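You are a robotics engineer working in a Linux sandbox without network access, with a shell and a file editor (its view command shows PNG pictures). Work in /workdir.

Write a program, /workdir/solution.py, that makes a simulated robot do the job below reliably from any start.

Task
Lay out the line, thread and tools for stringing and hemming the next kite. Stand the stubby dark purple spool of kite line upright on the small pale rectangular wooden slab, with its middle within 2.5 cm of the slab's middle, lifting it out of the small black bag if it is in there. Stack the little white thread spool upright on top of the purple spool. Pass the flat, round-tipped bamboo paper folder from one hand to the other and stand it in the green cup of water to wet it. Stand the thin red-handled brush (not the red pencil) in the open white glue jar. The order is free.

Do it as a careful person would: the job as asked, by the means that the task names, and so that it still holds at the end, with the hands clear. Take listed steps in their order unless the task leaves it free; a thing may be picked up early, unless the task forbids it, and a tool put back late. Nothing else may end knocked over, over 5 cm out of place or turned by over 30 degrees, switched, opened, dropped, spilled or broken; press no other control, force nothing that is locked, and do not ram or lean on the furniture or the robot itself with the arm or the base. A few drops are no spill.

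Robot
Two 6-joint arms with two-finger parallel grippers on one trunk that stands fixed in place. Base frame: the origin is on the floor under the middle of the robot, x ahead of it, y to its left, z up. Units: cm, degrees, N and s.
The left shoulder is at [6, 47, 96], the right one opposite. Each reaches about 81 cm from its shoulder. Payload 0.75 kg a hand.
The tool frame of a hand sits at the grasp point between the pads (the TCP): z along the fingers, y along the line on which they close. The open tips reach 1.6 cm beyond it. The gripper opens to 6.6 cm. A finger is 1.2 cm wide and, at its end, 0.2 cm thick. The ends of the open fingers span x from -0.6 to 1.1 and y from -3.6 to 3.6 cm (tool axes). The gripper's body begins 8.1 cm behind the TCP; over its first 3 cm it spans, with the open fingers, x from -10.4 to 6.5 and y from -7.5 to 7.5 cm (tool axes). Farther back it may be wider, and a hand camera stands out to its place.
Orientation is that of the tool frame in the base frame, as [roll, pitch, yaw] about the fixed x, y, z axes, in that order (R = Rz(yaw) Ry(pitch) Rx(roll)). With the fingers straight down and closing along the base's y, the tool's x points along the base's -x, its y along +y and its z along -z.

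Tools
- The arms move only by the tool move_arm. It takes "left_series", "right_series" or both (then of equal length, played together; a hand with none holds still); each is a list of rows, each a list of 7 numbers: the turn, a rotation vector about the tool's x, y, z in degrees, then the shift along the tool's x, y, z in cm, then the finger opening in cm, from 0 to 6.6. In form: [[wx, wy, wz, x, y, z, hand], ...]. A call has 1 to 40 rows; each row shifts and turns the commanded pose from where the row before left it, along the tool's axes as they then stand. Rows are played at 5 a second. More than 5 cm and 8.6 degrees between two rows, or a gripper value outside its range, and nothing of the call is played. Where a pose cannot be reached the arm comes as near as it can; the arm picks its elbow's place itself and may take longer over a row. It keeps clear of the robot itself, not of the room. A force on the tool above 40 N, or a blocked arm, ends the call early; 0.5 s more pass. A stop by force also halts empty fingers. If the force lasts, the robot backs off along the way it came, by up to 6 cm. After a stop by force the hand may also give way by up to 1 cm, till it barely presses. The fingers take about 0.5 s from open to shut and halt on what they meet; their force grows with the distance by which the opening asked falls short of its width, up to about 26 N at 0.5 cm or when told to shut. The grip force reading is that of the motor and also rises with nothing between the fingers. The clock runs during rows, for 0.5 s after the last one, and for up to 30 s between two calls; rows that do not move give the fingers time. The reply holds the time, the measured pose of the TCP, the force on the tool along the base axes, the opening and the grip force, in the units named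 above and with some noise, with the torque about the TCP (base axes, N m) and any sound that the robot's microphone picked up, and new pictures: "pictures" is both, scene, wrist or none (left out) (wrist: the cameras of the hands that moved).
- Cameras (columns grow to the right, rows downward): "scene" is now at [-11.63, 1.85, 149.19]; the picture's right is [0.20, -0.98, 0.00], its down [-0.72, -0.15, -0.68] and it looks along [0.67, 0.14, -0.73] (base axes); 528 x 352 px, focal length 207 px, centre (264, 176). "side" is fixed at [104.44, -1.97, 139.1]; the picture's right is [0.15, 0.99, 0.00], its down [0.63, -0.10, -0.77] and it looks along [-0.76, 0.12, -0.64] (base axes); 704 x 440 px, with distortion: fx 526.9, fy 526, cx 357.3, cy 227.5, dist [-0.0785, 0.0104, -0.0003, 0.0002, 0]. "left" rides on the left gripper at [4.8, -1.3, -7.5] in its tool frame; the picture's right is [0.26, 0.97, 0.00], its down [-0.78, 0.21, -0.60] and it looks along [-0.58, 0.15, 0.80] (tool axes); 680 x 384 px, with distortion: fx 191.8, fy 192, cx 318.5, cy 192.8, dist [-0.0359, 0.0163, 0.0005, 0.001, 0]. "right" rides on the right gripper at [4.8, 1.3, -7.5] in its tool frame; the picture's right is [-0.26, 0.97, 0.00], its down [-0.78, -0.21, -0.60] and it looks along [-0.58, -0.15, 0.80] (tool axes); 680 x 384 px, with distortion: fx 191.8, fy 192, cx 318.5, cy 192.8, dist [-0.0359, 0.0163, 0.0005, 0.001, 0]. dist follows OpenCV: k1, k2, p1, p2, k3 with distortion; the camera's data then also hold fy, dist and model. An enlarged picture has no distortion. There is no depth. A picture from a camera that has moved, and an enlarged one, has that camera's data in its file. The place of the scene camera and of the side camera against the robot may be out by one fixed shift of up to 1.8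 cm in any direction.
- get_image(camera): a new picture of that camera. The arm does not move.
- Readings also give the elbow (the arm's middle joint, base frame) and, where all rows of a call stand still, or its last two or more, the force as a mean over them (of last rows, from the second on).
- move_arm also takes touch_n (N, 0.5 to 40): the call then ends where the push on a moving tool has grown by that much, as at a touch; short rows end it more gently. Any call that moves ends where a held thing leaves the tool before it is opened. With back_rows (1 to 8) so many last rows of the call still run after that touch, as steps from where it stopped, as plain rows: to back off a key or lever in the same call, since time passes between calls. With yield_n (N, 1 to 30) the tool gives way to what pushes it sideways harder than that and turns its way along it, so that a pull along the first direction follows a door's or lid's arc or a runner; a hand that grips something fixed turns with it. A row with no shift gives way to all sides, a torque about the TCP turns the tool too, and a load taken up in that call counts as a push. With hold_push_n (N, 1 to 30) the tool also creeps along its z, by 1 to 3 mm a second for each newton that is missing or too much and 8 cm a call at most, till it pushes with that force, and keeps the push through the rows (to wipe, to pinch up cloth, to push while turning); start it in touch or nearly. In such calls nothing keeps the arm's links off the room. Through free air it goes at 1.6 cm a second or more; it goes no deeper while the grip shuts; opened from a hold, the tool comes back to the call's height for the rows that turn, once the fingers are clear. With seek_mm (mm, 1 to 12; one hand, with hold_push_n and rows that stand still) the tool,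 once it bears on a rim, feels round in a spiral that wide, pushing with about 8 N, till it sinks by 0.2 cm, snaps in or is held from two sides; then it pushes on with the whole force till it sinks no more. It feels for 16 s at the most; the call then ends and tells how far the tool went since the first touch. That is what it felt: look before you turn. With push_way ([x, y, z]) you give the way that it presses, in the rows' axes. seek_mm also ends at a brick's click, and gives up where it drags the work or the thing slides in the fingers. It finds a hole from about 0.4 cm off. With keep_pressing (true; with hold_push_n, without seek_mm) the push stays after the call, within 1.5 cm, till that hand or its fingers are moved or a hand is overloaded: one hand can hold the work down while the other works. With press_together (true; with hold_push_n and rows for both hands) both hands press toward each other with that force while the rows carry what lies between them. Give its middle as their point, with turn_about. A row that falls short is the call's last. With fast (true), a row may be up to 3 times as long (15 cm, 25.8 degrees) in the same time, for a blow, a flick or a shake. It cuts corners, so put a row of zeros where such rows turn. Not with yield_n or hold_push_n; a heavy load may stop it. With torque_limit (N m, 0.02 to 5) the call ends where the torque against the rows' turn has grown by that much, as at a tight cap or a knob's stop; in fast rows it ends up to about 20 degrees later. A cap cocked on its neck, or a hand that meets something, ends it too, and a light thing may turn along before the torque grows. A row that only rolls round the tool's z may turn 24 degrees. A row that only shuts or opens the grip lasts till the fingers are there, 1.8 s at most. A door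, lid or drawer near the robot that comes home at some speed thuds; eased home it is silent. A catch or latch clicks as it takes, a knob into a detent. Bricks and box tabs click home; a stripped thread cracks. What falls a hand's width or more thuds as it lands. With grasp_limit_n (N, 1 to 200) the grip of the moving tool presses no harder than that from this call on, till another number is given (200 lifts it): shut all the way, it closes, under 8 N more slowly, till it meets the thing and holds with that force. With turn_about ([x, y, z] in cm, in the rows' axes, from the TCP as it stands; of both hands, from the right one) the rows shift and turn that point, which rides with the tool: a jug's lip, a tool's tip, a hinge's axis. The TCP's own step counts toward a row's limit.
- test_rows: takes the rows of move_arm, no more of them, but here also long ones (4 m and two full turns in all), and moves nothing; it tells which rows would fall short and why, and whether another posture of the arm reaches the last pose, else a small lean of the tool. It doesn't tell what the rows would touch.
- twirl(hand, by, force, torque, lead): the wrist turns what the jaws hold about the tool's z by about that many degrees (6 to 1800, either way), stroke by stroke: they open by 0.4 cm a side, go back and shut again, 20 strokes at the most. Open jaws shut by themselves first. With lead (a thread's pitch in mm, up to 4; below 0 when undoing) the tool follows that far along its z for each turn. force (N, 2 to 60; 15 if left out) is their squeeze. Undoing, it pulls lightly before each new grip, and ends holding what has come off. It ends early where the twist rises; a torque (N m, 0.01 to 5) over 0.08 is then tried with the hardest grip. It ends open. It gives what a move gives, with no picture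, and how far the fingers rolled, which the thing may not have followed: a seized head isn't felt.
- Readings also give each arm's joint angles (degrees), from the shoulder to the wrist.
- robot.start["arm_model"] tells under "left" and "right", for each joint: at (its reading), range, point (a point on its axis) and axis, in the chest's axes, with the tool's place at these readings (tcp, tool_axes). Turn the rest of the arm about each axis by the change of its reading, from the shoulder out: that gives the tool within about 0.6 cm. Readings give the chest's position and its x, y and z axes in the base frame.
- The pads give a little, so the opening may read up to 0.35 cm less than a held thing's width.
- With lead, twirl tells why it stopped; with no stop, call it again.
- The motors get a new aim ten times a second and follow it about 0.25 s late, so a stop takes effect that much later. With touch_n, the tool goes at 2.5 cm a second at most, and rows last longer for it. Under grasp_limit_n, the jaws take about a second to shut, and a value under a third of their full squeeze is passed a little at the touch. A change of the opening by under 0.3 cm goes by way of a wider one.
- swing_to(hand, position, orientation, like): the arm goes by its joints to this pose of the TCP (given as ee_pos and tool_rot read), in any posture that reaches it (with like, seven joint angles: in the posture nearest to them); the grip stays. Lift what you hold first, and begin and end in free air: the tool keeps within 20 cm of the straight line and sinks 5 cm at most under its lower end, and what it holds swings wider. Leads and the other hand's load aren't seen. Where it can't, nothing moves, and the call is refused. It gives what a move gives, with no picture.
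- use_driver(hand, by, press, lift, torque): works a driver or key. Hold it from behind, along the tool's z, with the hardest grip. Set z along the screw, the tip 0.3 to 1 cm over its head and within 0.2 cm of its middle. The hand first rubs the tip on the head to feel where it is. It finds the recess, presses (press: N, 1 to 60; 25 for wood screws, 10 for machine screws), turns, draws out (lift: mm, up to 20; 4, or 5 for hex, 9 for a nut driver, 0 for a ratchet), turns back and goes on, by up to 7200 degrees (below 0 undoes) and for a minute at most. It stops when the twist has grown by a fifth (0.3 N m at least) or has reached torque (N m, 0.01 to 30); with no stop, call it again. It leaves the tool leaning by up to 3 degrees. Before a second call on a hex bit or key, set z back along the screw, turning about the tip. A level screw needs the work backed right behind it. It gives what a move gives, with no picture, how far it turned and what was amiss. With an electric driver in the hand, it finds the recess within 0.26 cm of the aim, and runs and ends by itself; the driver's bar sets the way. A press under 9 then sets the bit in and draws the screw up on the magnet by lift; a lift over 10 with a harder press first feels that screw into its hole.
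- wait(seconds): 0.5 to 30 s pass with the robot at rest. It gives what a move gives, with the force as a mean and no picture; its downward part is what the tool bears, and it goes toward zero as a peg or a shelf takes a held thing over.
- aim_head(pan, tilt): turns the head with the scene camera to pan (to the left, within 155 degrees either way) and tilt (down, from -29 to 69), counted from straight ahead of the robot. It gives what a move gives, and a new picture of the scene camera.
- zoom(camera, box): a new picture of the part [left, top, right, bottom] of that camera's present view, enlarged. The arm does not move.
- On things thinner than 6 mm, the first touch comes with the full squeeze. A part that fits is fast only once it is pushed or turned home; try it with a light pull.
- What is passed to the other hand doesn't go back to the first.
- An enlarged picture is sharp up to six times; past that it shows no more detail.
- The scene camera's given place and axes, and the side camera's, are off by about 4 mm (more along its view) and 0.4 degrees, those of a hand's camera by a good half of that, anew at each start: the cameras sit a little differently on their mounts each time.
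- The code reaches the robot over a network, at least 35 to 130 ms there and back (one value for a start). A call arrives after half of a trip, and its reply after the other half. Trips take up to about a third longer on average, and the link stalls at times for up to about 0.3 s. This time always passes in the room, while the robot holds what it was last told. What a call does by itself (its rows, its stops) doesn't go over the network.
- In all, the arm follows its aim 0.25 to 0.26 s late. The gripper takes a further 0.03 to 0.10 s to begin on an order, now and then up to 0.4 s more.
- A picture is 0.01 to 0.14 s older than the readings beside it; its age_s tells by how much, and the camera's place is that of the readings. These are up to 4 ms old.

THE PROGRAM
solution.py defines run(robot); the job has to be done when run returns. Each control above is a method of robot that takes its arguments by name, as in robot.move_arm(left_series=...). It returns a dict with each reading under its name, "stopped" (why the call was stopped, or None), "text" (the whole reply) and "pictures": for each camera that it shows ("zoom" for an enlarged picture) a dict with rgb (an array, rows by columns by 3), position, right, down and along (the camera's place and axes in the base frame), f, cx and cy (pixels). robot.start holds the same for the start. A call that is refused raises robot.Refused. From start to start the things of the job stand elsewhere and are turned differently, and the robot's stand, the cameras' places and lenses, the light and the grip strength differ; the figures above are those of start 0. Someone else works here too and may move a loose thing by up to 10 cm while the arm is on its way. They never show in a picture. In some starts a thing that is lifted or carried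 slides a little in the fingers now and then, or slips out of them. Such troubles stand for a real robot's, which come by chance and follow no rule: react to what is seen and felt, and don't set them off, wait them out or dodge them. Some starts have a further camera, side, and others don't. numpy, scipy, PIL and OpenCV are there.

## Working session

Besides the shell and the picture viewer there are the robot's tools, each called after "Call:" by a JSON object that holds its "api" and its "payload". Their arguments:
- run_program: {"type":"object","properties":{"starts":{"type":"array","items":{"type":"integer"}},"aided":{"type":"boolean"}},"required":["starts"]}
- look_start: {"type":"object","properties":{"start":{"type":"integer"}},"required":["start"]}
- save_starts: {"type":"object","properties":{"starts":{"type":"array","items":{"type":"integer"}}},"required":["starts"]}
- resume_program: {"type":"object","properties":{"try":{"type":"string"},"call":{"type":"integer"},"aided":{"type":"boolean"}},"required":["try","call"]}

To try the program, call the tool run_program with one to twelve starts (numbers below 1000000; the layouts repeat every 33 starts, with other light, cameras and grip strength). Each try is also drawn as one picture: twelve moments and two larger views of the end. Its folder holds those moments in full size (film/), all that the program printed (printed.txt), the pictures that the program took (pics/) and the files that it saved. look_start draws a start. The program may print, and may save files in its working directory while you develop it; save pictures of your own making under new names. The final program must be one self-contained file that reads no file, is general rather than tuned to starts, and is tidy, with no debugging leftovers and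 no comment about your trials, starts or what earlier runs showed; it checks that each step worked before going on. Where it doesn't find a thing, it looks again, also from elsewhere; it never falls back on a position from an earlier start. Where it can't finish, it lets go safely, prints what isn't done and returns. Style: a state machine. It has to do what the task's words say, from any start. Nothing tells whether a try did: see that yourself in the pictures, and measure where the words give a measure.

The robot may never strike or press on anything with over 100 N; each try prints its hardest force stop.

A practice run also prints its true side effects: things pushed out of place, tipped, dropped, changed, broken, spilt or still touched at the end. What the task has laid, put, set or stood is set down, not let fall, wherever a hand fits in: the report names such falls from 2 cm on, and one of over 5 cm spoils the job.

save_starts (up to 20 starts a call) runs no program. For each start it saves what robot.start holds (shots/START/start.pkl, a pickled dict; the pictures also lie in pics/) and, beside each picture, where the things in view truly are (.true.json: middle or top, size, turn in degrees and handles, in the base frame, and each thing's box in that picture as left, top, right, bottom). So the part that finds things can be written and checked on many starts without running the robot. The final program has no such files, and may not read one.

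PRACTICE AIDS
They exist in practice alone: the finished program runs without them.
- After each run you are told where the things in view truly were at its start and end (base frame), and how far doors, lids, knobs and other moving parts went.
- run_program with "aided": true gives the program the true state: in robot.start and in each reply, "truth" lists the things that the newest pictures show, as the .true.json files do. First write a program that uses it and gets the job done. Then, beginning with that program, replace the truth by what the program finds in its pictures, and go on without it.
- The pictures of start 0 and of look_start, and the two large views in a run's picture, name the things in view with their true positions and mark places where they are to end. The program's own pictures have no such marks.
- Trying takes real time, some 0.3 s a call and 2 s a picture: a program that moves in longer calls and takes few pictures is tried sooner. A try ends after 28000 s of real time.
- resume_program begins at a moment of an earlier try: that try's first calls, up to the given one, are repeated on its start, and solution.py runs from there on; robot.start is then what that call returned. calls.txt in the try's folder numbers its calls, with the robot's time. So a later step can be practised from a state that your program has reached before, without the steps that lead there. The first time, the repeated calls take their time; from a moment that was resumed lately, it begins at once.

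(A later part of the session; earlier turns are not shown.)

```bash
cd /workdir && grep -E "==|PRINT|stirred|  bag|SOUND|STOP" runs/013_start273/trace.txt | cut -c1-110; echo; grep -E "==|PRINT|stirred|  bag|SOUND|STOP" runs/013_start270/trace.txt | cut -c1-110; grep -h -E "SOUND|STOP" runs/01[23]*/trace.txt | head -20
```

```text
  0 == START None None cpu 1
  9 == SURVEY None None cpu 4
 15   bag [ 57.39 -17.56  74.30] [0.00 0.00 0.00]
 15 == SEARCH None None cpu 11
 24 == CHOOSE None None cpu 12
 24 == PICK brush left cpu 12
 34 == PLACE brush left cpu 13
 43 == SURVEY brush left cpu 14
 50   bag [ 57.47 -17.54  74.30] [0.08 0.02 0.00]
 50 == CHOOSE brush left cpu 16
 50 == PICK paper folder right cpu 16
 59 == HAND_OVER paper folder right cpu 17
 73 == PLACE paper folder left cpu 19
 84 == SURVEY paper folder left cpu 20
 91   bag [ 57.45 -17.54  74.30] [0.06 0.02 0.00]
 91 == CHOOSE paper folder left cpu 23
 91 == PICK purple spool right cpu 23
106 == UNBAG purple spool right cpu 26
110   stirred True 61.120000000000005 [0.50 3.70 4.60]
112   stirred True 55.04 [0.70 0.30 4.10]
115 == UNSNAG purple spool right cpu 26
121 == SURVEY purple spool right cpu 27
128   bag [ 58.38 -16.55  74.30] [1.00 1.00 0.00]
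128 == CHOOSE purple spool right cpu 29
128 == PICK purple spool right cpu 30
145 == UNBAG purple spool right cpu 31
149   stirred True 48.800000000000004 [2.50 2.10 3.10]
151   stirred True 43.84 [ 2.50 -0.80  2.70]
154 == UNSNAG purple spool right cpu 31
160 == SURVEY purple spool right cpu 33
167   bag [ 59.40 -17.85  74.30] [ 2.02 -0.29  0.00]
167 == CHOOSE purple spool right cpu 35
167 == PICK purple spool right cpu 35
182 == UNBAG purple spool right cpu 38
186   stirred False 0.0 [ 2.40 -0.90  0.00]
186 == PLACE purple spool right cpu 38
195 == SURVEY purple spool right cpu 39
202   bag [ 59.29 -17.86  74.30] [ 1.90 -0.31  0.00]
202 == CHOOSE purple spool right cpu 42
202 == PICK white spool right cpu 42
211 == PLACE white spool right cpu 43
220 == SURVEY white spool right cpu 44
227   bag [ 59.25 -17.85  74.30] [ 1.87 -0.30  0.00]
227 == CHOOSE white spool right cpu 47
227 == FINISH white spool right cpu 47
227 PRINT All done.
227 PRINT purple [0.0, 0.0, 2.5] t0|white [-0.1, -0.2, 4.1] t0|folder [0.4, 1.8, 2.6] t125|brush [-0.3, -1.9, 

  0 == START None None cpu 0
  9 == SURVEY None None cpu 3
 15   bag [ 61.58 -28.26  74.30] [0.00 0.00 0.00]
 15 == SEARCH None None cpu 9
 24 == CHOOSE None None cpu 10
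 24 == PICK brush left cpu 10
 34 == PLACE brush left cpu 11
 37 == PLACE brush left cpu 12
 46 == SURVEY brush left cpu 13
 53   bag [ 61.58 -28.18  74.30] [-0.00  0.08  0.00]
 53 == CHOOSE brush left cpu 15
 53 == PICK paper folder right cpu 16
 59 == CHOOSE paper folder right cpu 17
 59 == PICK paper folder right cpu 17
 68 == HAND_OVER paper folder right cpu 19
 82 == PLACE paper folder left cpu 21
 92 == SURVEY paper folder left cpu 22
 99   bag [ 61.59 -28.24  74.30] [0.00 0.02 0.00]
 99 == CHOOSE paper folder left cpu 26
 99 == PICK purple spool right cpu 26
114 == UNBAG purple spool right cpu 28
118   stirred True 25.6 [-2.40 -1.00  0.00]
120   stirred False 0.0 [-2.40 -0.90  0.00]
120 == PLACE purple spool right cpu 28
129 == SURVEY purple spool right cpu 29
136   bag [ 59.00 -29.38  74.30] [-2.59 -1.12  0.00]
136 == CHOOSE purple spool right cpu 32
136 == PICK white spool right cpu 33
145 == PLACE white spool right cpu 34
154 == SURVEY white spool right cpu 35
161   bag [ 58.99 -29.36  74.30] [-2.60 -1.10  0.00]
161 == CHOOSE white spool right cpu 40
161 == RETURN_BAG white spool right cpu 40
166 == SURVEY white spool right cpu 41
173   bag [ 61.43 -28.39  74.30] [-0.16 -0.13  0.00]
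173 == CHOOSE white spool right cpu 46
173 == FINISH white spool right cpu 46
173 PRINT All done.
173 PRINT purple [-0.3, -0.6, 2.5] t0|white [-0.1, -0.1, 4.1] t0|folder [1.6, 0.8, 2.6] t125|brush [-1.7, -0.9
 35 STOP stopped in row 8 (left hand): the held thing left the tool; the commanded pose is now the measured one
 56 STOP stopped in row 9 (left hand): the held thing left the tool; the commanded pose is now the measured one
```

View /workdir/runs/013_start273/film.png

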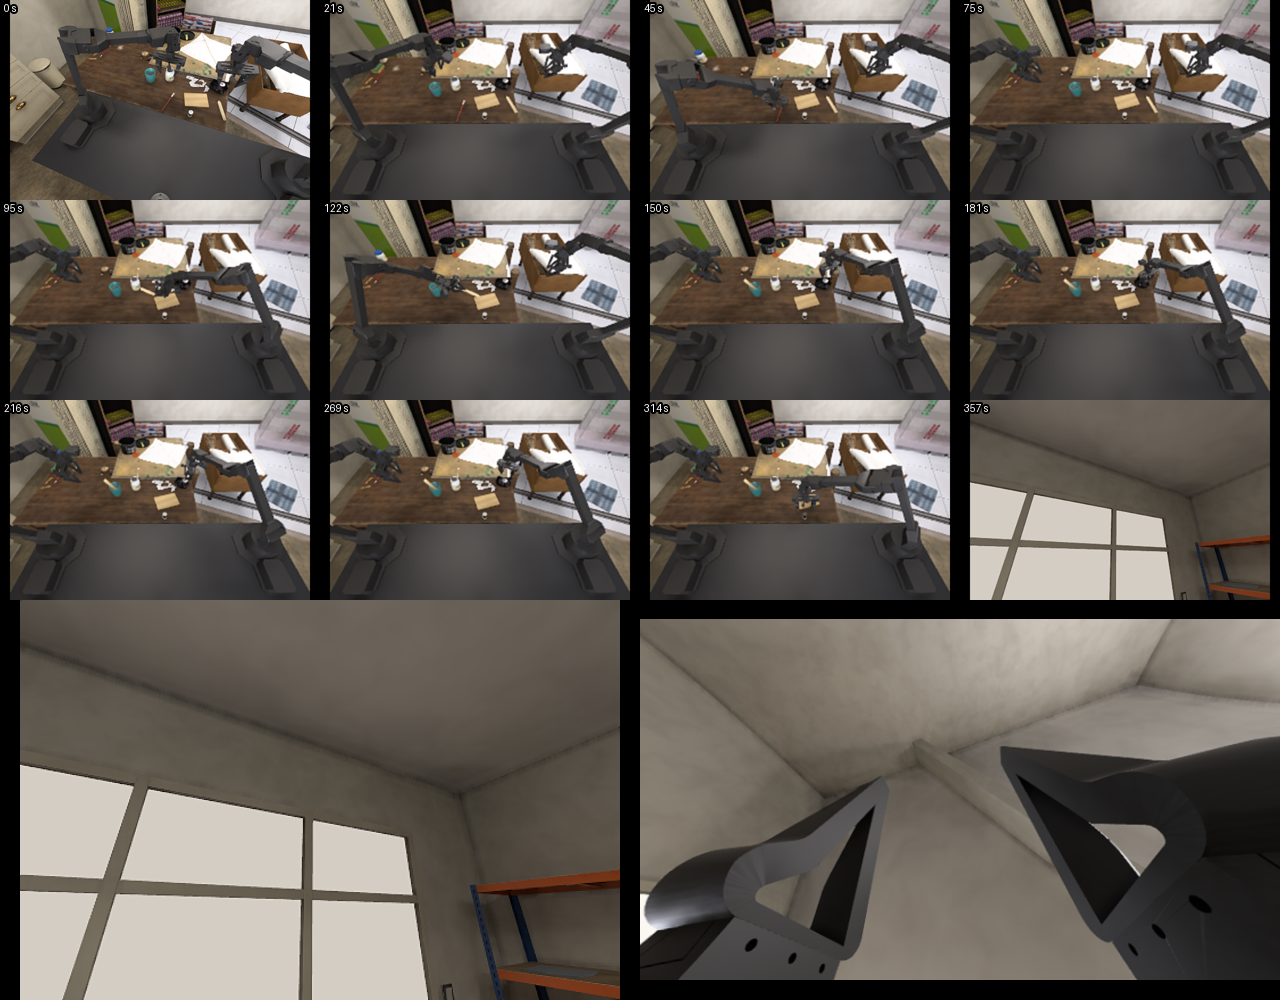

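Call:
{"api": "run_program", "payload": {"starts": [280,281,282,283,284,285,286,288,289,274,278,287], "aided": true}}

```text
start 280: the program ran to its end; ended at 258 s after 158 calls; force stops 0; side effects: none; picture: runs/014_start280/film.png
truly, at the start (base frame, cm): line spool middle [55.5, -16.4, 73.8], turned -164.0 degrees; dye sample board middle [41.0, -2.0, 72.2], turned 0.0 degrees; thread spool middle [31.5, -1.1, 73.9], turned 104.0 degrees; bamboo paper folder middle [41.1, -22.0, 72.1], turned 141.0 degrees; rinse cup middle [32.6, 21.0, 76.1], turned 91.0 degrees; glue brush middle [31.5, 11.3, 72.1], turned -169.0 degrees; glue jar middle [50.4, 11.8, 76.4], turned -31.0 degrees; paper offcut middle [53.5, -10.8, 72.0], its own corners [[49.9, -9.4, 71.8], [51.0, -12.0, 71.8], [54.4, -12.3, 72.1], [56.8, -9.5, 71.8]], 100% lying open; small open bag middle [55.5, -17.8, 73.4]; paper offcut middle [54.0, -3.7, 72.0], its own corners [[51.8, 0.2, 71.8], [52.8, -5.0, 72.2], [55.7, -8.0, 71.8], [54.9, 2.4, 71.8]], 100% lying open; paper offcut middle [57.3, -8.5, 72.0], its own corners [[55.2, -7.7, 71.9], [55.7, -8.7, 71.9], [59.5, -9.9, 71.8], [58.1, -7.8, 71.8]], 100% lying open; paper offcut middle [59.7, -6.4, 72.0], its own corners [[59.2, -3.9, 71.8], [58.3, -8.0, 71.8], [60.8, -7.3, 72.0], [60.9, -5.3, 71.8]], 100% lying open; paper offcut middle [57.2, -0.3, 71.9], its own corners [[55.0, 2.7, 71.8], [51.9, 0.5, 71.8], [60.8, -3.6, 71.8], [60.5, -0.3, 71.8]], 100% lying open
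truly, at the end (base frame, cm): line spool middle [40.9, -2.0, 74.7], turned -121.0 degrees; dye sample board middle [41.0, -2.0, 72.2], turned 0.0 degrees; thread spool middle [40.8, -2.0, 78.8], turned -178.0 degrees; bamboo paper folder middle [34.5, 20.9, 78.8], turned 177.0 degrees; rinse cup middle [32.6, 21.0, 76.1], turned 91.0 degrees; glue brush middle [50.1, 10.0, 80.6], turned 84.0 degrees; glue jar middle [50.4, 11.8, 76.4], turned -31.0 degrees
All done.
purple [-0.1, 0.0, 2.5] t0|white [-0.1, 0.0, 4.1] t0|folder [1.9, -0.1, 2.7] t55|brush [-0.3, -1.8, 4.2] t74 bag [0.0, 0.0, 0.0] tries [1, 1, 1, 1] 0

start 281: the program ran to its end; ended at 240 s after 154 calls; force stops 0; side effects: none; picture: runs/014_start281/film.png
truly, at the start (base frame, cm): line spool middle [53.8, -22.6, 73.8], turned -129.0 degrees; dye sample board middle [41.7, -6.3, 72.2], turned 94.0 degrees; thread spool middle [26.7, -12.9, 73.9], turned 81.0 degrees; bamboo paper folder middle [33.3, -18.9, 72.1], turned 0.0 degrees; rinse cup middle [35.5, 16.9, 76.1], turned -74.0 degrees; glue brush middle [43.1, 4.4, 72.1], turned -10.0 degrees; glue jar middle [57.2, 25.7, 76.4], turned 81.0 degrees; paper offcut middle [53.5, -15.8, 72.0], its own corners [[49.9, -14.4, 71.8], [51.0, -17.0, 71.8], [54.4, -17.3, 72.1], [56.8, -14.5, 71.8]], 100% lying open; small open bag middle [55.5, -22.8, 73.4]; paper offcut middle [54.0, -8.7, 72.0], its own corners [[51.8, -4.8, 71.8], [52.8, -10.0, 72.2], [55.7, -13.0, 71.8], [54.9, -2.6, 71.8]], 100% lying open; paper offcut middle [57.3, -13.5, 72.0], its own corners [[55.2, -12.7, 71.9], [55.7, -13.7, 71.9], [59.5, -14.9, 71.8], [58.1, -12.8, 71.8]], 100% lying open; paper offcut middle [57.2, -5.3, 71.9], its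 own corners [[55.0, -2.3, 71.8], [51.9, -4.5, 71.8], [60.8, -8.6, 71.8], [60.5, -5.3, 71.8]], 100% lying open; paper offcut middle [59.7, -11.4, 72.0], its own corners [[59.2, -8.9, 71.8], [58.3, -13.0, 71.8], [60.8, -12.3, 72.0], [60.9, -10.3, 71.8]], 100% lying open; paper offcut middle [60.2, -2.0, 71.9], its own corners [[58.2, -0.7, 72.3], [58.5, -4.4, 71.9], [61.7, -5.5, 71.8], [61.8, 0.5, 71.8]], 100% lying open
truly, at the end (base frame, cm): line spool middle [41.9, -6.3, 74.7], turned -70.0 degrees; dye sample board middle [41.7, -6.3, 72.2], turned 93.0 degrees; thread spool middle [41.9, -6.4, 78.8], turned 13.0 degrees; bamboo paper folder middle [36.2, 18.4, 79.3], turned -114.0 degrees; rinse cup middle [35.5, 16.9, 76.1], turned -74.0 degrees; glue brush middle [57.8, 23.9, 80.6], turned 97.0 degrees; glue jar middle [57.2, 25.7, 76.4], turned 81.0 degrees
All done.
purple [0.2, 0.0, 2.5] t0|white [0.0, -0.1, 4.1] t0|folder [0.7, 1.5, 3.2] t89|brush [0.6, -1.8, 4.2] t75 bag [0.0, 0.0, 0.0] tries [1, 1, 1, 1] 0

start 282: the program ran to its end; ended at 328 s after 197 calls; force stops 0; side effects: none; picture: runs/014_start282/film.png
truly, at the start (base frame, cm): line spool middle [51.8, -26.2, 73.8], turned -39.0 degrees; dye sample board middle [33.7, -4.0, 72.2], turned 1.0 degrees; thread spool middle [22.7, -10.6, 73.9], turned 87.0 degrees; bamboo paper folder middle [33.3, -19.7, 72.1], turned 142.0 degrees; rinse cup middle [25.2, 24.1, 76.1], turned 12.0 degrees; glue brush middle [27.7, 8.8, 72.1], turned -9.0 degrees; glue jar middle [53.4, 8.9, 76.4], turned 138.0 degrees; paper offcut middle [49.0, -8.7, 72.0], its own corners [[46.8, -4.8, 71.8], [47.8, -10.0, 72.2], [50.7, -13.0, 71.8], [49.9, -2.6, 71.8]], 100%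 lying open; paper offcut middle [52.2, -5.3, 71.9], its own corners [[50.0, -2.3, 71.8], [46.9, -4.5, 71.8], [55.8, -8.6, 71.8], [55.5, -5.3, 71.8]], 100% lying open; paper offcut middle [55.2, -2.0, 71.9], its own corners [[53.2, -0.7, 72.3], [53.5, -4.4, 71.9], [56.7, -5.5, 71.8], [56.8, 0.5, 71.8]], 100% lying open; paper offcut middle [48.5, -15.8, 72.0], its own corners [[44.9, -14.4, 71.8], [46.0, -17.0, 71.8], [49.4, -17.3, 72.1], [51.8, -14.5, 71.8]], 100% lying open; paper offcut middle [52.3, -13.5, 72.0], its own corners [[50.2, -12.7, 71.9], [50.7, -13.7, 71.9], [54.5, -14.9, 71.8], [53.1, -12.8, 71.8]], 100% lying open; paper offcut middle [54.7, -11.4, 72.0], its own corners [[54.2, -8.9, 71.8], [53.3, -13.0, 71.8], [55.8, -12.3, 72.0], [55.9, -10.3, 71.8]], 100% lying open; small open bag middle [50.5, -22.8, 73.4]
truly, at the end (base frame, cm): line spool middle [33.8, -4.1, 74.7], turned 69.0 degrees; dye sample board middle [33.7, -4.0, 72.2], turned 1.0 degrees; thread spool middle [34.0, -4.0, 78.8], turned 39.0 degrees; bamboo paper folder middle [27.0, 24.2, 78.7], turned -176.0 degrees; rinse cup middle [25.2, 24.1, 76.1], turned 12.0 degrees; glue brush middle [52.8, 7.7, 79.9], turned 65.0 degrees; glue jar middle [53.4, 8.9, 76.4], turned 138.0 degrees
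All done.
purple [0.1, -0.1, 2.5] t0|white [0.2, 0.1, 4.1] t0|folder [1.8, 0.1, 2.6] t55|brush [-0.6, -1.2, 3.5] t62 bag [0.4, -0.9, 0.0] tries [1, 1, 2, 1] 0

start 283: the program ran to its end; ended at 265 s after 155 calls; force stops 0; side effects: none; picture: runs/014_start283/film.png
truly, at the start (base frame, cm): line spool middle [56.9, -20.6, 73.8], turned 62.0 degrees; dye sample board middle [41.0, -7.0, 72.2], turned 0.0 degrees; thread spool middle [31.9, -5.3, 73.9], turned -130.0 degrees; bamboo paper folder middle [34.5, -22.2, 72.1], turned -42.0 degrees; rinse cup middle [31.1, 16.9, 76.1], turned 53.0 degrees; glue brush middle [42.6, 4.5, 72.1], turned 170.0 degrees; glue jar middle [52.2, 26.0, 76.4], turned -130.0 degrees; paper offcut middle [54.0, -8.7, 72.0], its own corners [[51.8, -4.8, 71.8], [52.8, -10.0, 72.2], [55.7, -13.0, 71.8], [54.9, -2.6, 71.8]], 100% lying open; paper offcut middle [57.2, -5.3, 71.9], its own corners [[55.0, -2.3, 71.8], [51.9, -4.5, 71.8], [60.8, -8.6, 71.8], [60.5, -5.3, 71.8]], 100% lying open; paper offcut middle [60.2, -2.0, 71.9], its own corners [[58.2, -0.7, 72.3], [58.5, -4.4, 71.9], [61.7, -5.5, 71.8], [61.8, 0.5, 71.8]], 100% lying open; paper offcut middle [53.5, -15.8, 72.0], its own corners [[49.9, -14.4, 71.8], [51.0, -17.0, 71.8], [54.4, -17.3, 72.1], [56.8, -14.5, 71.8]], 100% lying open; paper offcut middle [57.3, -13.5, 72.0], its own corners [[55.2, -12.7, 71.9], [55.7, -13.7, 71.9], [59.5, -14.9, 71.8], [58.1, -12.8, 71.8]], 100% lying open
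truly, at the end (base frame, cm): line spool middle [42.1, -14.0, 74.7], turned 110.0 degrees; dye sample board middle [42.1, -14.0, 72.2], turned 0.0 degrees; thread spool middle [42.1, -14.0, 78.8], turned 154.0 degrees; bamboo paper folder middle [32.7, 17.8, 78.7], turned -151.0 degrees; rinse cup middle [31.1, 16.9, 76.1], turned 53.0 degrees; glue brush middle [52.6, 24.2, 80.6], turned 96.0 degrees; glue jar middle [52.2, 26.0, 76.4], turned -130.0 degrees
All done.
purple [0.0, 0.0, 2.5] t0|white [0.0, 0.0, 4.1] t0|folder [1.6, 0.9, 2.6] t124|brush [0.4, -1.8, 4.2] t74 bag [0.0, 0.0, 0.0] tries [1, 1, 1, 1] 0

start 284: the program ran to its end; ended at 428 s after 227 calls; force stops 0; side effects: none; picture: runs/014_start284/film.png
truly, at the start (base frame, cm): line spool middle [56.4, -26.2, 73.8], turned 121.0 degrees; dye sample board middle [36.1, -14.2, 72.2], turned 156.0 degrees; thread spool middle [26.7, -0.4, 73.9], turned 36.0 degrees; bamboo paper folder middle [34.0, -28.4, 72.1], turned -15.0 degrees; rinse cup middle [29.0, 12.5, 76.1], turned 91.0 degrees; glue brush middle [48.4, 3.1, 72.1], turned 170.0 degrees; glue jar middle [50.7, 21.6, 76.4], turned -153.0 degrees; paper offcut middle [53.5, -20.8, 72.0], its own corners [[49.9, -19.4, 71.8], [51.0, -22.0, 71.8], [54.4, -22.3, 72.1], [56.8, -19.5, 71.8]], 100% lying open; small open bag middle [55.5, -27.8, 73.4]; paper offcut middle [54.0, -13.7, 72.0], its own corners [[51.8, -9.8, 71.8], [52.8, -15.0, 72.2], [55.7, -18.0, 71.8], [54.9, -7.6, 71.8]], 100% lying open; paper offcut middle [57.3, -18.5, 72.0], its own corners [[55.2, -17.7, 71.9], [55.7, -18.7, 71.9], [59.5, -20.0, 71.8], [58.1, -17.8, 71.8]], 100% lying open; paper offcut middle [59.7, -16.4, 72.0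], its own corners [[59.2, -13.9, 71.8], [58.3, -18.0, 71.8], [60.8, -17.3, 72.0], [60.9, -15.3, 71.8]], 100% lying open; paper offcut middle [57.2, -10.3, 71.9], its own corners [[55.0, -7.3, 71.8], [51.9, -9.6, 71.8], [60.8, -13.6, 71.8], [60.5, -10.3, 71.8]], 100% lying open
truly, at the end (base frame, cm): line spool middle [36.1, -14.2, 74.7], turned -90.0 degrees; dye sample board middle [36.1, -14.2, 72.2], turned 156.0 degrees; thread spool middle [35.9, -13.9, 78.8], turned 26.0 degrees; bamboo paper folder middle [30.7, 13.2, 78.8], turned -157.0 degrees; rinse cup middle [29.0, 12.5, 76.1], turned 91.0 degrees; glue brush middle [51.1, 20.3, 79.9], turned 114.0 degrees; glue jar middle [50.7, 21.6, 76.4], turned -153.0 degrees
Setback: the paper folder is no longer in sight
Setback: the fingers missed the paper folder
Setback: the fingers missed the paper folder
All done.
purple [0.0, 0.0, 2.5] t0|white [-0.2, 0.3, 4.1] t0|folder [1.7, 0.7, 2.7] t125|brush [0.4, -1.3, 3.5] t62 bag [0.0, 0.0, 0.0] tries [1, 3, 1, 1] 0

start 285: the program ran to its end; ended at 270 s after 171 calls; force stops 0; side effects: none; picture: runs/014_start285/film.png
truly, at the start (base frame, cm): line spool middle [52.5, -24.9, 73.8], turned 20.0 degrees; dye sample board middle [42.0, -5.6, 72.2], turned -96.0 degrees; thread spool middle [26.1, -12.6, 73.9], turned -90.0 degrees; bamboo paper folder middle [35.6, -22.2, 72.1], turned -177.0 degrees; rinse cup middle [42.2, 26.7, 76.1], turned 92.0 degrees; glue brush middle [44.1, 14.3, 72.1], turned -173.0 degrees; glue jar middle [57.0, 25.7, 76.4], turned 19.0 degrees; small open bag middle [55.5, -22.8, 73.4]; paper offcut middle [53.5, -15.8, 72.0], its own corners [[49.9, -14.4, 71.8], [51.0, -17.0, 71.8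], [54.4, -17.3, 72.1], [56.8, -14.5, 71.8]], 100% lying open; paper offcut middle [57.3, -13.5, 72.0], its own corners [[55.2, -12.7, 71.9], [55.7, -13.7, 71.9], [59.5, -15.0, 71.8], [58.1, -12.8, 71.8]], 100% lying open; paper offcut middle [54.0, -8.7, 72.0], its own corners [[51.8, -4.8, 71.8], [52.8, -10.0, 72.2], [55.7, -13.0, 71.8], [54.9, -2.6, 71.8]], 100% lying open; paper offcut middle [57.2, -5.3, 71.9], its own corners [[55.0, -2.3, 71.8], [51.9, -4.6, 71.8], [60.8, -8.6, 71.8], [60.5, -5.3, 71.8]], 100% lying open; paper offcut middle [60.2, -2.0, 71.9], its own corners [[58.2, -0.7, 72.3], [58.5, -4.4, 71.9], [61.7, -5.5, 71.8], [61.8, 0.4, 71.8]], 100% lying open; paper offcut middle [59.7, -11.4, 72.0], its own corners [[59.2, -8.9, 71.8], [58.3, -13.0, 71.8], [60.8, -12.3, 72.0], [60.9, -10.3, 71.8]], 100% lying open
truly, at the end (base frame, cm): line spool middle [42.0, -5.7, 74.7], turned 50.0 degrees; dye sample board middle [42.0, -5.6, 72.2], turned -96.0 degrees; thread spool middle [41.8, -5.7, 78.8], turned 170.0 degrees; bamboo paper folder middle [42.8, 28.3, 79.3], turned -110.0 degrees; rinse cup middle [42.2, 26.7, 76.1], turned 92.0 degrees; glue brush middle [57.3, 23.8, 80.6], turned 97.0 degrees; glue jar middle [57.0, 25.7, 76.4], turned 19.0 degrees
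All done.
purple [0.0, -0.1, 2.5] t0|white [-0.2, 0.0, 4.1] t0|folder [0.6, 1.6, 3.2] t94|brush [0.3, -1.9, 4.2] t74 bag [0.7, 0.0, 0.0] tries [1, 1, 1, 1] 1

start 286: the program ran to its end; ended at 263 s after 152 calls; force stops 0; side effects: none; picture: runs/014_start286/film.png
truly, at the start (base frame, cm): line spool middle [48.7, -22.7, 73.8], turned -147.0 degrees; dye sample board middle [41.0, -7.0, 72.2], turned 0.0 degrees; thread spool middle [30.0, -13.3, 73.9], turned -69.0 degrees; bamboo paper folder middle [29.0, -25.3, 72.1], turned -128.0 degrees; rinse cup middle [42.4, 24.3, 76.1], turned -97.0 degrees; glue brush middle [33.7, 3.3, 72.1], turned 179.0 degrees; glue jar middle [49.6, 9.6, 76.4], turned 104.0 degrees; paper offcut middle [54.0, -8.7, 72.0], its own corners [[51.8, -4.8, 71.8], [52.8, -10.0, 72.2], [55.7, -13.0, 71.8], [54.9, -2.6, 71.8]], 100% lying open; paper offcut middle [57.2, -5.3, 71.9], its own corners [[55.0, -2.3, 71.8], [51.9, -4.6, 71.8], [60.8, -8.6, 71.8], [60.5, -5.3, 71.8]], 100% lying open; paper offcut middle [60.2, -2.0, 71.9], its own corners [[58.2, -0.7, 72.3], [58.5, -4.4, 71.9], [61.7, -5.5, 71.8], [61.8, 0.4, 71.8]], 100% lying open; paper offcut middle [53.5, -15.8, 72.0], its own corners [[49.9, -14.4, 71.8], [51.0, -17.0, 71.8], [54.4, -17.3, 72.1], [56.8, -14.5, 71.8]], 100% lying open; small open bag middle [55.6, -22.8, 73.4]; paper offcut middle [57.3, -13.5, 72.0], its own corners [[55.2, -12.7, 71.9], [55.7, -13.7, 71.9], [59.5, -15.0, 71.8], [58.1, -12.8, 71.8]], 100% lying open
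truly, at the end (base frame, cm): line spool middle [41.0, -7.0, 74.7], turned 112.0 degrees; dye sample board middle [41.0, -7.0, 72.2], turned 0.0 degrees; thread spool middle [40.8, -7.2, 78.8], turned 128.0 degrees; bamboo paper folder middle [42.7, 25.9, 79.3], turned -100.0 degrees; rinse cup middle [42.4, 24.3, 76.1], turned -97.0 degrees; glue brush middle [49.2, 7.8, 80.5], turned 77.0 degrees; glue jar middle [49.6, 9.6, 76.4], turned 104.0 degrees
All done.
purple [0.0, 0.0, 2.5] t0|white [-0.2, -0.2, 4.1] t0|folder [0.3, 1.6, 3.2] t85|brush [-0.4, -1.8, 4.1] t73 bag [0.0, -0.1, 0.0] tries [1, 1, 1, 1] 0

start 288: the program ran to its end; ended at 312 s after 164 calls; force stops 0; side effects: none; picture: runs/014_start288/film.png
truly, at the start (base frame, cm): line spool middle [53.1, -26.6, 73.8], turned 78.0 degrees; dye sample board middle [34.6, -12.3, 72.2], turned -105.0 degrees; thread spool middle [32.3, 0.1, 73.9], turned -167.0 degrees; bamboo paper folder middle [25.5, -33.9, 72.1], turned -6.0 degrees; rinse cup middle [25.5, 21.0, 76.1], turned 159.0 degrees; glue brush middle [39.4, 10.9, 72.1], turned -93.0 degrees; glue jar middle [50.2, 7.3, 76.4], turned 43.0 degrees; paper offcut middle [48.5, -20.8, 72.0], its own corners [[44.9, -19.4, 71.8], [46.0, -22.0, 71.8], [49.4, -22.3, 72.1], [51.8, -19.5, 71.8]], 100% lying open; small open bag middle [54.4, -28.8, 74.0]; paper offcut middle [52.3, -18.5, 72.0], its own corners [[50.2, -17.7, 71.9], [50.7, -18.7, 71.9], [54.5, -19.9, 71.8], [53.1, -17.8, 71.8]], 100% lying open; paper offcut middle [49.0, -13.7, 72.0], its own corners [[46.8, -9.8, 71.8], [47.8, -15.0, 72.2], [50.7, -18.0, 71.8], [49.9, -7.6, 71.8]], 100% lying open; paper offcut middle [54.7, -16.4, 72.0],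 its own corners [[54.2, -13.9, 71.8], [53.3, -18.0, 71.8], [55.8, -17.3, 72.0], [55.9, -15.3, 71.8]], 100% lying open; paper offcut middle [52.2, -10.3, 71.9], its own corners [[50.0, -7.3, 71.8], [46.9, -9.5, 71.8], [55.8, -13.6, 71.8], [55.5, -10.3, 71.8]], 100% lying open; paper offcut middle [55.2, -7.0, 71.9], its own corners [[53.2, -5.7, 72.3], [53.5, -9.4, 71.9], [56.7, -10.5, 71.8], [56.8, -4.5, 71.8]], 100% lying open; paper strip middle [68.3, -35.0, 72.0], its own corners [[59.8, -33.2, 72.0], [60.1, -35.7, 72.0], [77.0, -36.1, 72.0], [76.3, -34.0, 72.0]], 100% lying open
truly, at the end (base frame, cm): line spool middle [34.4, -12.2, 74.7], turned 156.0 degrees; dye sample board middle [34.6, -12.3, 72.2], turned -105.0 degrees; thread spool middle [34.3, -12.3, 78.8], turned -80.0 degrees; bamboo paper folder middle [27.3, 20.9, 78.7], turned -179.0 degrees; rinse cup middle [25.5, 21.0, 76.1], turned 159.0 degrees; glue brush middle [49.6, 5.5, 80.7], turned 67.0 degrees; glue jar middle [50.2, 7.3, 76.4], turned 43.0 degrees
All done.
purple [-0.2, 0.1, 2.5] t0|white [-0.1, -0.1, 4.1] t0|folder [1.8, -0.1, 2.6] t56|brush [-0.6, -1.8, 4.3] t76 bag [0.1, -0.5, -0.5] tries [1, 1, 1, 1] 0

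start 289: the program ran to its end; ended at 250 s after 154 calls; force stops 0; side effects: none; picture: runs/014_start289/film.png
truly, at the start (base frame, cm): line spool middle [52.1, -29.1, 73.8], turned -119.0 degrees; dye sample board middle [38.4, -3.7, 72.2], turned -178.0 degrees; thread spool middle [26.1, -7.0, 73.9], turned -82.0 degrees; bamboo paper folder middle [28.0, -21.0, 72.1], turned -93.0 degrees; rinse cup middle [32.7, 32.2, 76.1], turned 26.0 degrees; glue brush middle [27.4, 10.6, 72.1], turned -67.0 degrees; glue jar middle [55.3, 25.3, 76.4], turned -158.0 degrees; paper offcut middle [54.0, -8.7, 72.0], its own corners [[51.8, -4.8, 71.8], [52.8, -10.0, 72.2], [55.7, -13.0, 71.8], [54.9, -2.6, 71.8]], 100% lying open; paper offcut middle [53.5, -15.8, 72.0], its own corners [[49.9, -14.4, 71.8], [51.0, -17.0, 71.8], [54.4, -17.3, 72.1], [56.8, -14.5, 71.8]], 100% lying open
truly, at the end (base frame, cm): line spool middle [38.3, -3.8, 74.7], turned -128.0 degrees; dye sample board middle [38.4, -3.7, 72.2], turned -178.0 degrees; thread spool middle [38.4, -4.0, 78.8], turned -169.0 degrees; bamboo paper folder middle [33.6, 30.6, 78.7], turned 121.0 degrees; rinse cup middle [32.7, 32.2, 76.1], turned 26.0 degrees; glue brush middle [55.5, 23.9, 79.9], turned 97.0 degrees; glue jar middle [55.3, 25.3, 76.4], turned -158.0 degrees
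All done.
purple [-0.1, -0.1, 2.5] t0|white [0.1, -0.2, 4.1] t0|folder [0.9, -1.6, 2.6] t55|brush [0.2, -1.4, 3.5] t62 bag [-0.1, 0.0, -0.3] tries [1, 1, 1, 1] 0

start 274: the program ran to its end; ended at 291 s after 169 calls; force stops 0; side effects: none; picture: runs/014_start274/film.png
truly, at the start (base frame, cm): line spool middle [47.0, -22.6, 73.8], turned 80.0 degrees; dye sample board middle [40.7, -4.7, 72.2], turned 80.0 degrees; thread spool middle [26.4, -5.6, 73.9], turned 169.0 degrees; bamboo paper folder middle [37.1, -28.4, 72.1], turned 179.0 degrees; rinse cup middle [44.3, 18.3, 76.1], turned 13.0 degrees; glue brush middle [28.0, 15.3, 72.1], turned -116.0 degrees; glue jar middle [52.5, 7.6, 76.4], turned -16.0 degrees; small open bag middle [52.9, -23.4, 73.7]; paper offcut middle [53.5, -15.8, 72.0], its own corners [[49.9, -14.4, 71.8], [51.0, -17.0, 71.8], [54.4, -17.3, 72.1], [56.8, -14.5, 71.8]], 100% lying open; paper offcut middle [54.0, -8.7, 72.0], its own corners [[51.8, -4.8, 71.8], [52.8, -10.0, 72.2], [55.7, -13.0, 71.8], [54.9, -2.6, 71.8]], 100% lying open; paper offcut middle [57.2, -5.3, 71.9], its own corners [[55.0, -2.3, 71.8], [51.9, -4.6, 71.8], [60.8, -8.6, 71.8], [60.5, -5.3, 71.8]], 100% lying open; paper offcut middle [57.3, -13.5, 72.0], its own corners [[55.2, -12.7, 71.9], [55.7, -13.7, 71.9], [59.5, -15.0, 71.8], [58.1, -12.8, 71.8]], 100% lying open; paper offcut middle [60.2, -2.0, 71.9], its own corners [[58.2, -0.7, 72.3], [58.5, -4.4, 71.9], [61.7, -5.5, 71.8], [61.8, 0.4, 71.8]], 100% lying open; paper offcut middle [59.7, -11.4, 72.0], its own corners [[59.2, -8.9, 71.8], [58.3, -13.0, 71.8], [60.8, -12.3, 72.0], [60.9, -10.3, 71.8]], 100% lying open
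truly, at the end (base frame, cm): line spool middle [41.0, -4.4, 74.7], turned -67.0 degrees; dye sample board middle [40.7, -4.7, 72.2], turned 80.0 degrees; thread spool middle [41.0, -4.5, 78.8], turned 82.0 degrees; bamboo paper folder middle [44.2, 20.0, 79.3], turned -88.0 degrees; rinse cup middle [44.3, 18.3, 76.1], turned 13.0 degrees; glue brush middle [51.6, 5.9, 80.7], turned 64.0 degrees; glue jar middle [52.5, 7.6, 76.4], turned -16.0 degrees
All done.
purple [0.3, 0.3, 2.5] t0|white [0.0, -0.1, 4.1] t0|folder [-0.1, 1.7, 3.2] t95|brush [-0.9, -1.7, 4.3] t76 bag [2.4, -1.1, -0.4] tries [1, 1, 1, 1] 1

start 278: the program ran to its end; ended at 241 s after 147 calls; force stops 0; side effects: none; picture: runs/014_start278/film.png
truly, at the start (base frame, cm): line spool middle [49.7, -12.4, 73.9], turned 98.0 degrees; dye sample board middle [46.0, -2.0, 72.2], turned 0.0 degrees; thread spool middle [32.6, 5.9, 73.9], turned -96.0 degrees; bamboo paper folder middle [36.2, -11.9, 72.1], turned -103.0 degrees; rinse cup middle [39.7, 29.3, 76.1], turned -43.0 degrees; glue brush middle [40.6, 17.5, 72.1], turned -17.0 degrees; glue jar middle [58.5, 10.8, 76.4], turned 82.0 degrees; paper offcut middle [58.5, -10.8, 72.0], its own corners [[54.9, -9.4, 71.8], [56.0, -12.0, 71.8], [59.4, -12.3, 72.1], [61.8, -9.5, 71.8]], 100% lying open; paper offcut middle [59.0, -3.7, 72.0], its own corners [[56.8, 0.2, 71.8], [57.8, -5.0, 72.2], [60.7, -8.0, 71.8], [59.9, 2.4, 71.8]], 100% lying open; small open bag middle [60.6, -17.7, 73.4]; paper offcut middle [62.3, -8.5, 72.0], its own corners [[60.2, -7.7, 71.9], [60.7, -8.7, 71.9], [64.5, -9.9, 71.8], [63.1, -7.8, 71.8]], 100% lying open; paper offcut middle [62.2, -0.3, 71.9], its own corners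 [[60.0, 2.7, 71.8], [56.9, 0.5, 71.8], [65.8, -3.6, 71.8], [65.5, -0.3, 71.8]], 100% lying open; paper offcut middle [64.7, -6.4, 72.0], its own corners [[64.2, -3.9, 71.8], [63.3, -8.0, 71.8], [65.8, -7.3, 72.0], [65.9, -5.3, 71.8]], 100% lying open; paper offcut middle [65.2, 3.0, 71.9], its own corners [[63.2, 4.3, 72.3], [63.5, 0.6, 71.9], [66.7, -0.5, 71.8], [66.8, 5.5, 71.8]], 100% lying open
truly, at the end (base frame, cm): line spool middle [46.0, -2.1, 74.7], turned 78.0 degrees; dye sample board middle [46.0, -2.0, 72.2], turned 0.0 degrees; thread spool middle [45.9, -2.1, 78.8], turned -43.0 degrees; bamboo paper folder middle [40.7, 30.8, 78.6], turned -122.0 degrees; rinse cup middle [39.7, 29.3, 76.1], turned -43.0 degrees; glue brush middle [58.6, 9.0, 80.5], turned 97.0 degrees; glue jar middle [58.5, 10.8, 76.4], turned 82.0 degrees
All done.
purple [0.0, -0.1, 2.5] t0|white [-0.1, 0.0, 4.1] t0|folder [1.0, 1.5, 2.5] t124|brush [0.1, -1.8, 4.1] t73 bag [0.0, 0.0, 0.0] tries [1, 1, 1, 1] 0

start 287: the program ran to its end; ended at 312 s after 163 calls; force stops 0; side effects: line spool tipped; picture: runs/014_start287/film.png
truly, at the start (base frame, cm): line spool middle [54.6, -19.3, 73.8], turned 145.0 degrees; dye sample board middle [34.3, -4.8, 72.2], turned 85.0 degrees; thread spool middle [24.9, 4.9, 73.9], turned 130.0 degrees; bamboo paper folder middle [26.4, -21.2, 72.1], turned 25.0 degrees; rinse cup middle [30.4, 33.2, 76.1], turned -68.0 degrees; glue brush middle [35.8, 11.7, 72.1], turned -10.0 degrees; glue jar middle [32.8, 20.9, 76.4], turned -179.0 degrees; small open bag middle [53.0, -18.9, 73.4]; paper offcut middle [48.5, -10.8, 72.0], its own corners [[44.9, -9.4, 71.8], [46.0, -12.0, 71.8], [49.4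, -12.3, 72.1], [51.8, -9.5, 71.8]], 100% lying open; paper offcut middle [52.3, -8.5, 72.0], its own corners [[50.2, -7.7, 71.9], [50.7, -8.7, 71.9], [54.5, -10.0, 71.8], [53.1, -7.8, 71.8]], 100% lying open; paper offcut middle [49.0, -3.7, 72.0], its own corners [[46.8, 0.2, 71.8], [47.8, -5.0, 72.2], [50.7, -8.0, 71.8], [49.9, 2.4, 71.8]], 100% lying open; paper offcut middle [54.7, -6.4, 72.0], its own corners [[54.2, -3.9, 71.8], [53.3, -8.0, 71.8], [55.8, -7.3, 72.0], [55.9, -5.3, 71.8]], 100% lying open; paper offcut middle [52.2, -0.3, 71.9], its own corners [[50.0, 2.7, 71.8], [46.9, 0.4, 71.8], [55.8, -3.6, 71.8], [55.5, -0.3, 71.8]], 100% lying open; paper offcut middle [55.2, 3.0, 71.9], its own corners [[53.2, 4.3, 72.3], [53.5, 0.6, 71.9], [56.7, -0.5, 71.8], [56.8, 5.4, 71.8]], 100% lying open; paper strip middle [68.3, -25.0, 72.0], its own corners [[59.8, -23.2, 72.0], [60.1, -25.7, 72.0], [77.0, -26.1, 72.0], [76.3, -24.0, 72.0]], 100% lying open
truly, at the end (base frame, cm): line spool middle [52.3, -20.5, 73.9], turned 159.0 degrees; dye sample board middle [34.3, -4.8, 72.2], turned 85.0 degrees; thread spool middle [24.9, 4.9, 73.9], turned 130.0 degrees; bamboo paper folder middle [32.2, 33.0, 78.7], turned 172.0 degrees; rinse cup middle [30.4, 33.2, 76.1], turned -68.0 degrees; glue brush middle [31.2, 19.8, 80.8], turned 31.0 degrees; glue jar middle [32.8, 20.9, 76.4], turned -179.0 degrees
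Setback: the paper folder has slipped out
Setback: the right arm was stopped: stopped in row 1 (right hand): the held thing left the tool; the commanded pose is now the measured one
Setback: the right arm was stopped: stopped in row 14 (right hand): the held thing left the tool; the commanded pose is now the measured one
Setback: the fingers missed the purple spool
Not done: standing the purple spool on the slab
Not done: stacking the white spool on the purple one
purple [18.0, -15.7, 1.7] t90|white [-27.4, 25.4, 0.0] t0|folder [1.8, -0.2, 2.6] t124|brush [-1.6, -1.1, 4.4] t79 bag [1.6, 0.7, 0.5] tries [1, 3, 1, 0] 0
```

```bash
cd /workdir && cat dev/show.py; awk '/== PICK purple/{p=1} p' runs/014_start287/trace.txt | grep -vE "loc (slab|cup|glue|white|brush|paper)" | cut -c1-170 | head -60; grep -B8 -m1 "== PICK purple" runs/014_start287/trace.txt | cut -c1-150
```

```text
"""show.py run thing half out cols n n n ... : overlay of a thing's believed pose in the views"""
exec(open('/workdir/dev/rv.py').read())
R=Run(sys.argv[1]);th=sys.argv[2];ims=[]
for a in sys.argv[6:]:
    ns=views_in(R,int(a.split('-')[0])-1,int(a.split('-')[-1]))
    for n in ns:
        ims.append(draw(T_(th),R.view(n),R.pose(th,n+1),float(sys.argv[3]),int(sys.argv[4]),True,n))
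        t=R.truth(th,n);print(n,R.pose(th,n+1)[:3,3],R.pose(th,n+1)[:3,2],t['centre'],t['yaw'],t['tilt'])
print('frame offset',R.pose('slab',16)[:3,3]-R.truth('slab',16)['centre'])
mont(ims,'/tmp/a.png',int(sys.argv[5]))
135 == PICK purple spool right cpu 113
136   move right 1 [ 56.24 -18.46  82.10] tilt 8 head 0 err [-0.05 -0.02 -0.29] slack 23 
138   loc purple spool True 0.51 [ 56.07 -18.75  73.80] ax[0.00 0.00 1.00] d0.29
139   move right 1 [ 56.21 -18.75  80.01] tilt 8 head 0 err [-0.15  0.01 -0.26] slack 21 
141   loc purple spool True 0.44 [ 56.04 -18.69  73.80] ax[0.00 0.00 1.00] d0.06
142   grip right 1.47
143   move right 1 [ 56.19 -18.69  77.76] tilt 8 head 0 err [-0.11 -0.06 -0.01] slack 20 
144   move right 1 [ 56.19 -18.69  77.76] tilt 8 head 0 err [-0.04  0.04  0.03] slack 20 
145   grip right 4.98
147   loc purple spool True 0.37 [ 56.29 -19.67  74.10] ax[-0.10 -0.09  0.99] d1.05
148   move right 2 [ 56.31 -19.79  75.40] tilt 15 head -1 err [0.74 0.99 2.70] slack 25  BAG [ 0.70 -0.60  0.10]
149   grip right 0.0
149 PRINT Setback: the fingers missed the purple spool
149 == RECOVER purple spool right cpu 117
150   grip right 6.4
151   move right 1 [ 56.47 -19.72  82.46] tilt 15 head -1 err [-0.26 -0.12 -1.04] slack 29  BAG [1.60 0.70 0.50]
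151 == SURVEY purple spool right cpu 117
152   move right 1 [ 42.00 -37.00 100.00] tilt 20 head 70 err [-0.08  0.03  0.24] slack 55 
153   learn left [ 0.01 -0.02  0.01 -0.01  0.02  0.02] res 0.10 sd 0.15
154   learn right [ 0.01  0.03 -0.00 -0.04  0.09  0.05] res 0.22 sd 0.48
158   loc purple spool True 0.39 [ 53.95 -19.73  73.90] ax[0.33 0.94 0.00] d2.36
158   bag [ 56.55 -17.61  74.30] [1.77 0.18 0.00]
158 == CHOOSE purple spool right cpu 122
158   plan purple spool left inf 
158   plan purple spool right inf 
158   plan purple spool left inf 
158   plan purple spool right inf 
158 == FINISH purple spool right cpu 122
158 PRINT Not done: standing the purple spool on the slab
158 PRINT Not done: stacking the white spool on the purple one
158 PRINT purple [18.0, -15.7, 1.7] t90|white [-27.4, 25.4, 0.0] t0|folder [1.8, -0.2, 2.6] t124|brush [-1.6, -1.1, 4.4] t79 bag [1.6, 0.7, 0.5] tries [1, 3, 1, 0] 0
135   loc purple spool True 0.68 [ 56.09 -18.46  73.80] ax[0.00 0.00 1.00] d0.04
135   loc white spool True 0.83 [26.09  5.44 73.95] ax[0.00 0.00 1.00] d0.01
135   loc paper folder True 0.79 [32.99 33.66 78.58] ax[ 0.58 -0.06  0.81] d1.60
135   loc brush True 0.52 [31.46 20.17 80.73] ax[-0.21 -0.12  0.97] d0.02
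135   bag [ 54.72 -17.81  74.30] [-0.05 -0.02  0.00]
135 == CHOOSE paper folder left cpu 113
135   plan purple spool left inf 
135   plan purple spool right 1.29 tilt 8 head 0 hold 1.3
135 == PICK purple spool right cpu 113
```

```bash
cd /workdir && python3 dev/show.py 014_start287 purple 7 300 4 137-158
```

```text
137 [ 56.07 -18.75  73.80] [ 0.00  0.00  1.00] [54.6, -19.3, 73.8] 145.0 0
138 [ 56.07 -18.75  73.80] [ 0.00  0.00  1.00] [54.6, -19.3, 73.8] 145.0 0
140 [ 56.04 -18.69  73.80] [ 0.00  0.00  1.00] [54.6, -19.3, 73.8] 145.0 0
141 [ 56.04 -18.69  73.80] [ 0.00  0.00  1.00] [54.6, -19.3, 73.8] 145.0 0
146 [ 56.29 -19.67  74.10] [-0.10 -0.09  0.99] [54.7, -20.3, 74.0] 146.0 5
147 [ 56.29 -19.67  74.10] [-0.10 -0.09  0.99] [54.7, -20.3, 74.0] 146.0 5
153 [ 56.29 -19.67  74.10] [-0.10 -0.09  0.99] [52.3, -20.5, 73.9] 159.0 90
154 [ 56.29 -19.67  74.10] [-0.10 -0.09  0.99] [52.3, -20.5, 73.9] 159.0 90
158 [ 53.95 -19.73  73.90] [ 0.33  0.94  0.00] [52.3, -20.5, 73.9] 159.0 90
frame offset [ 1.28  0.65  0.05]
```

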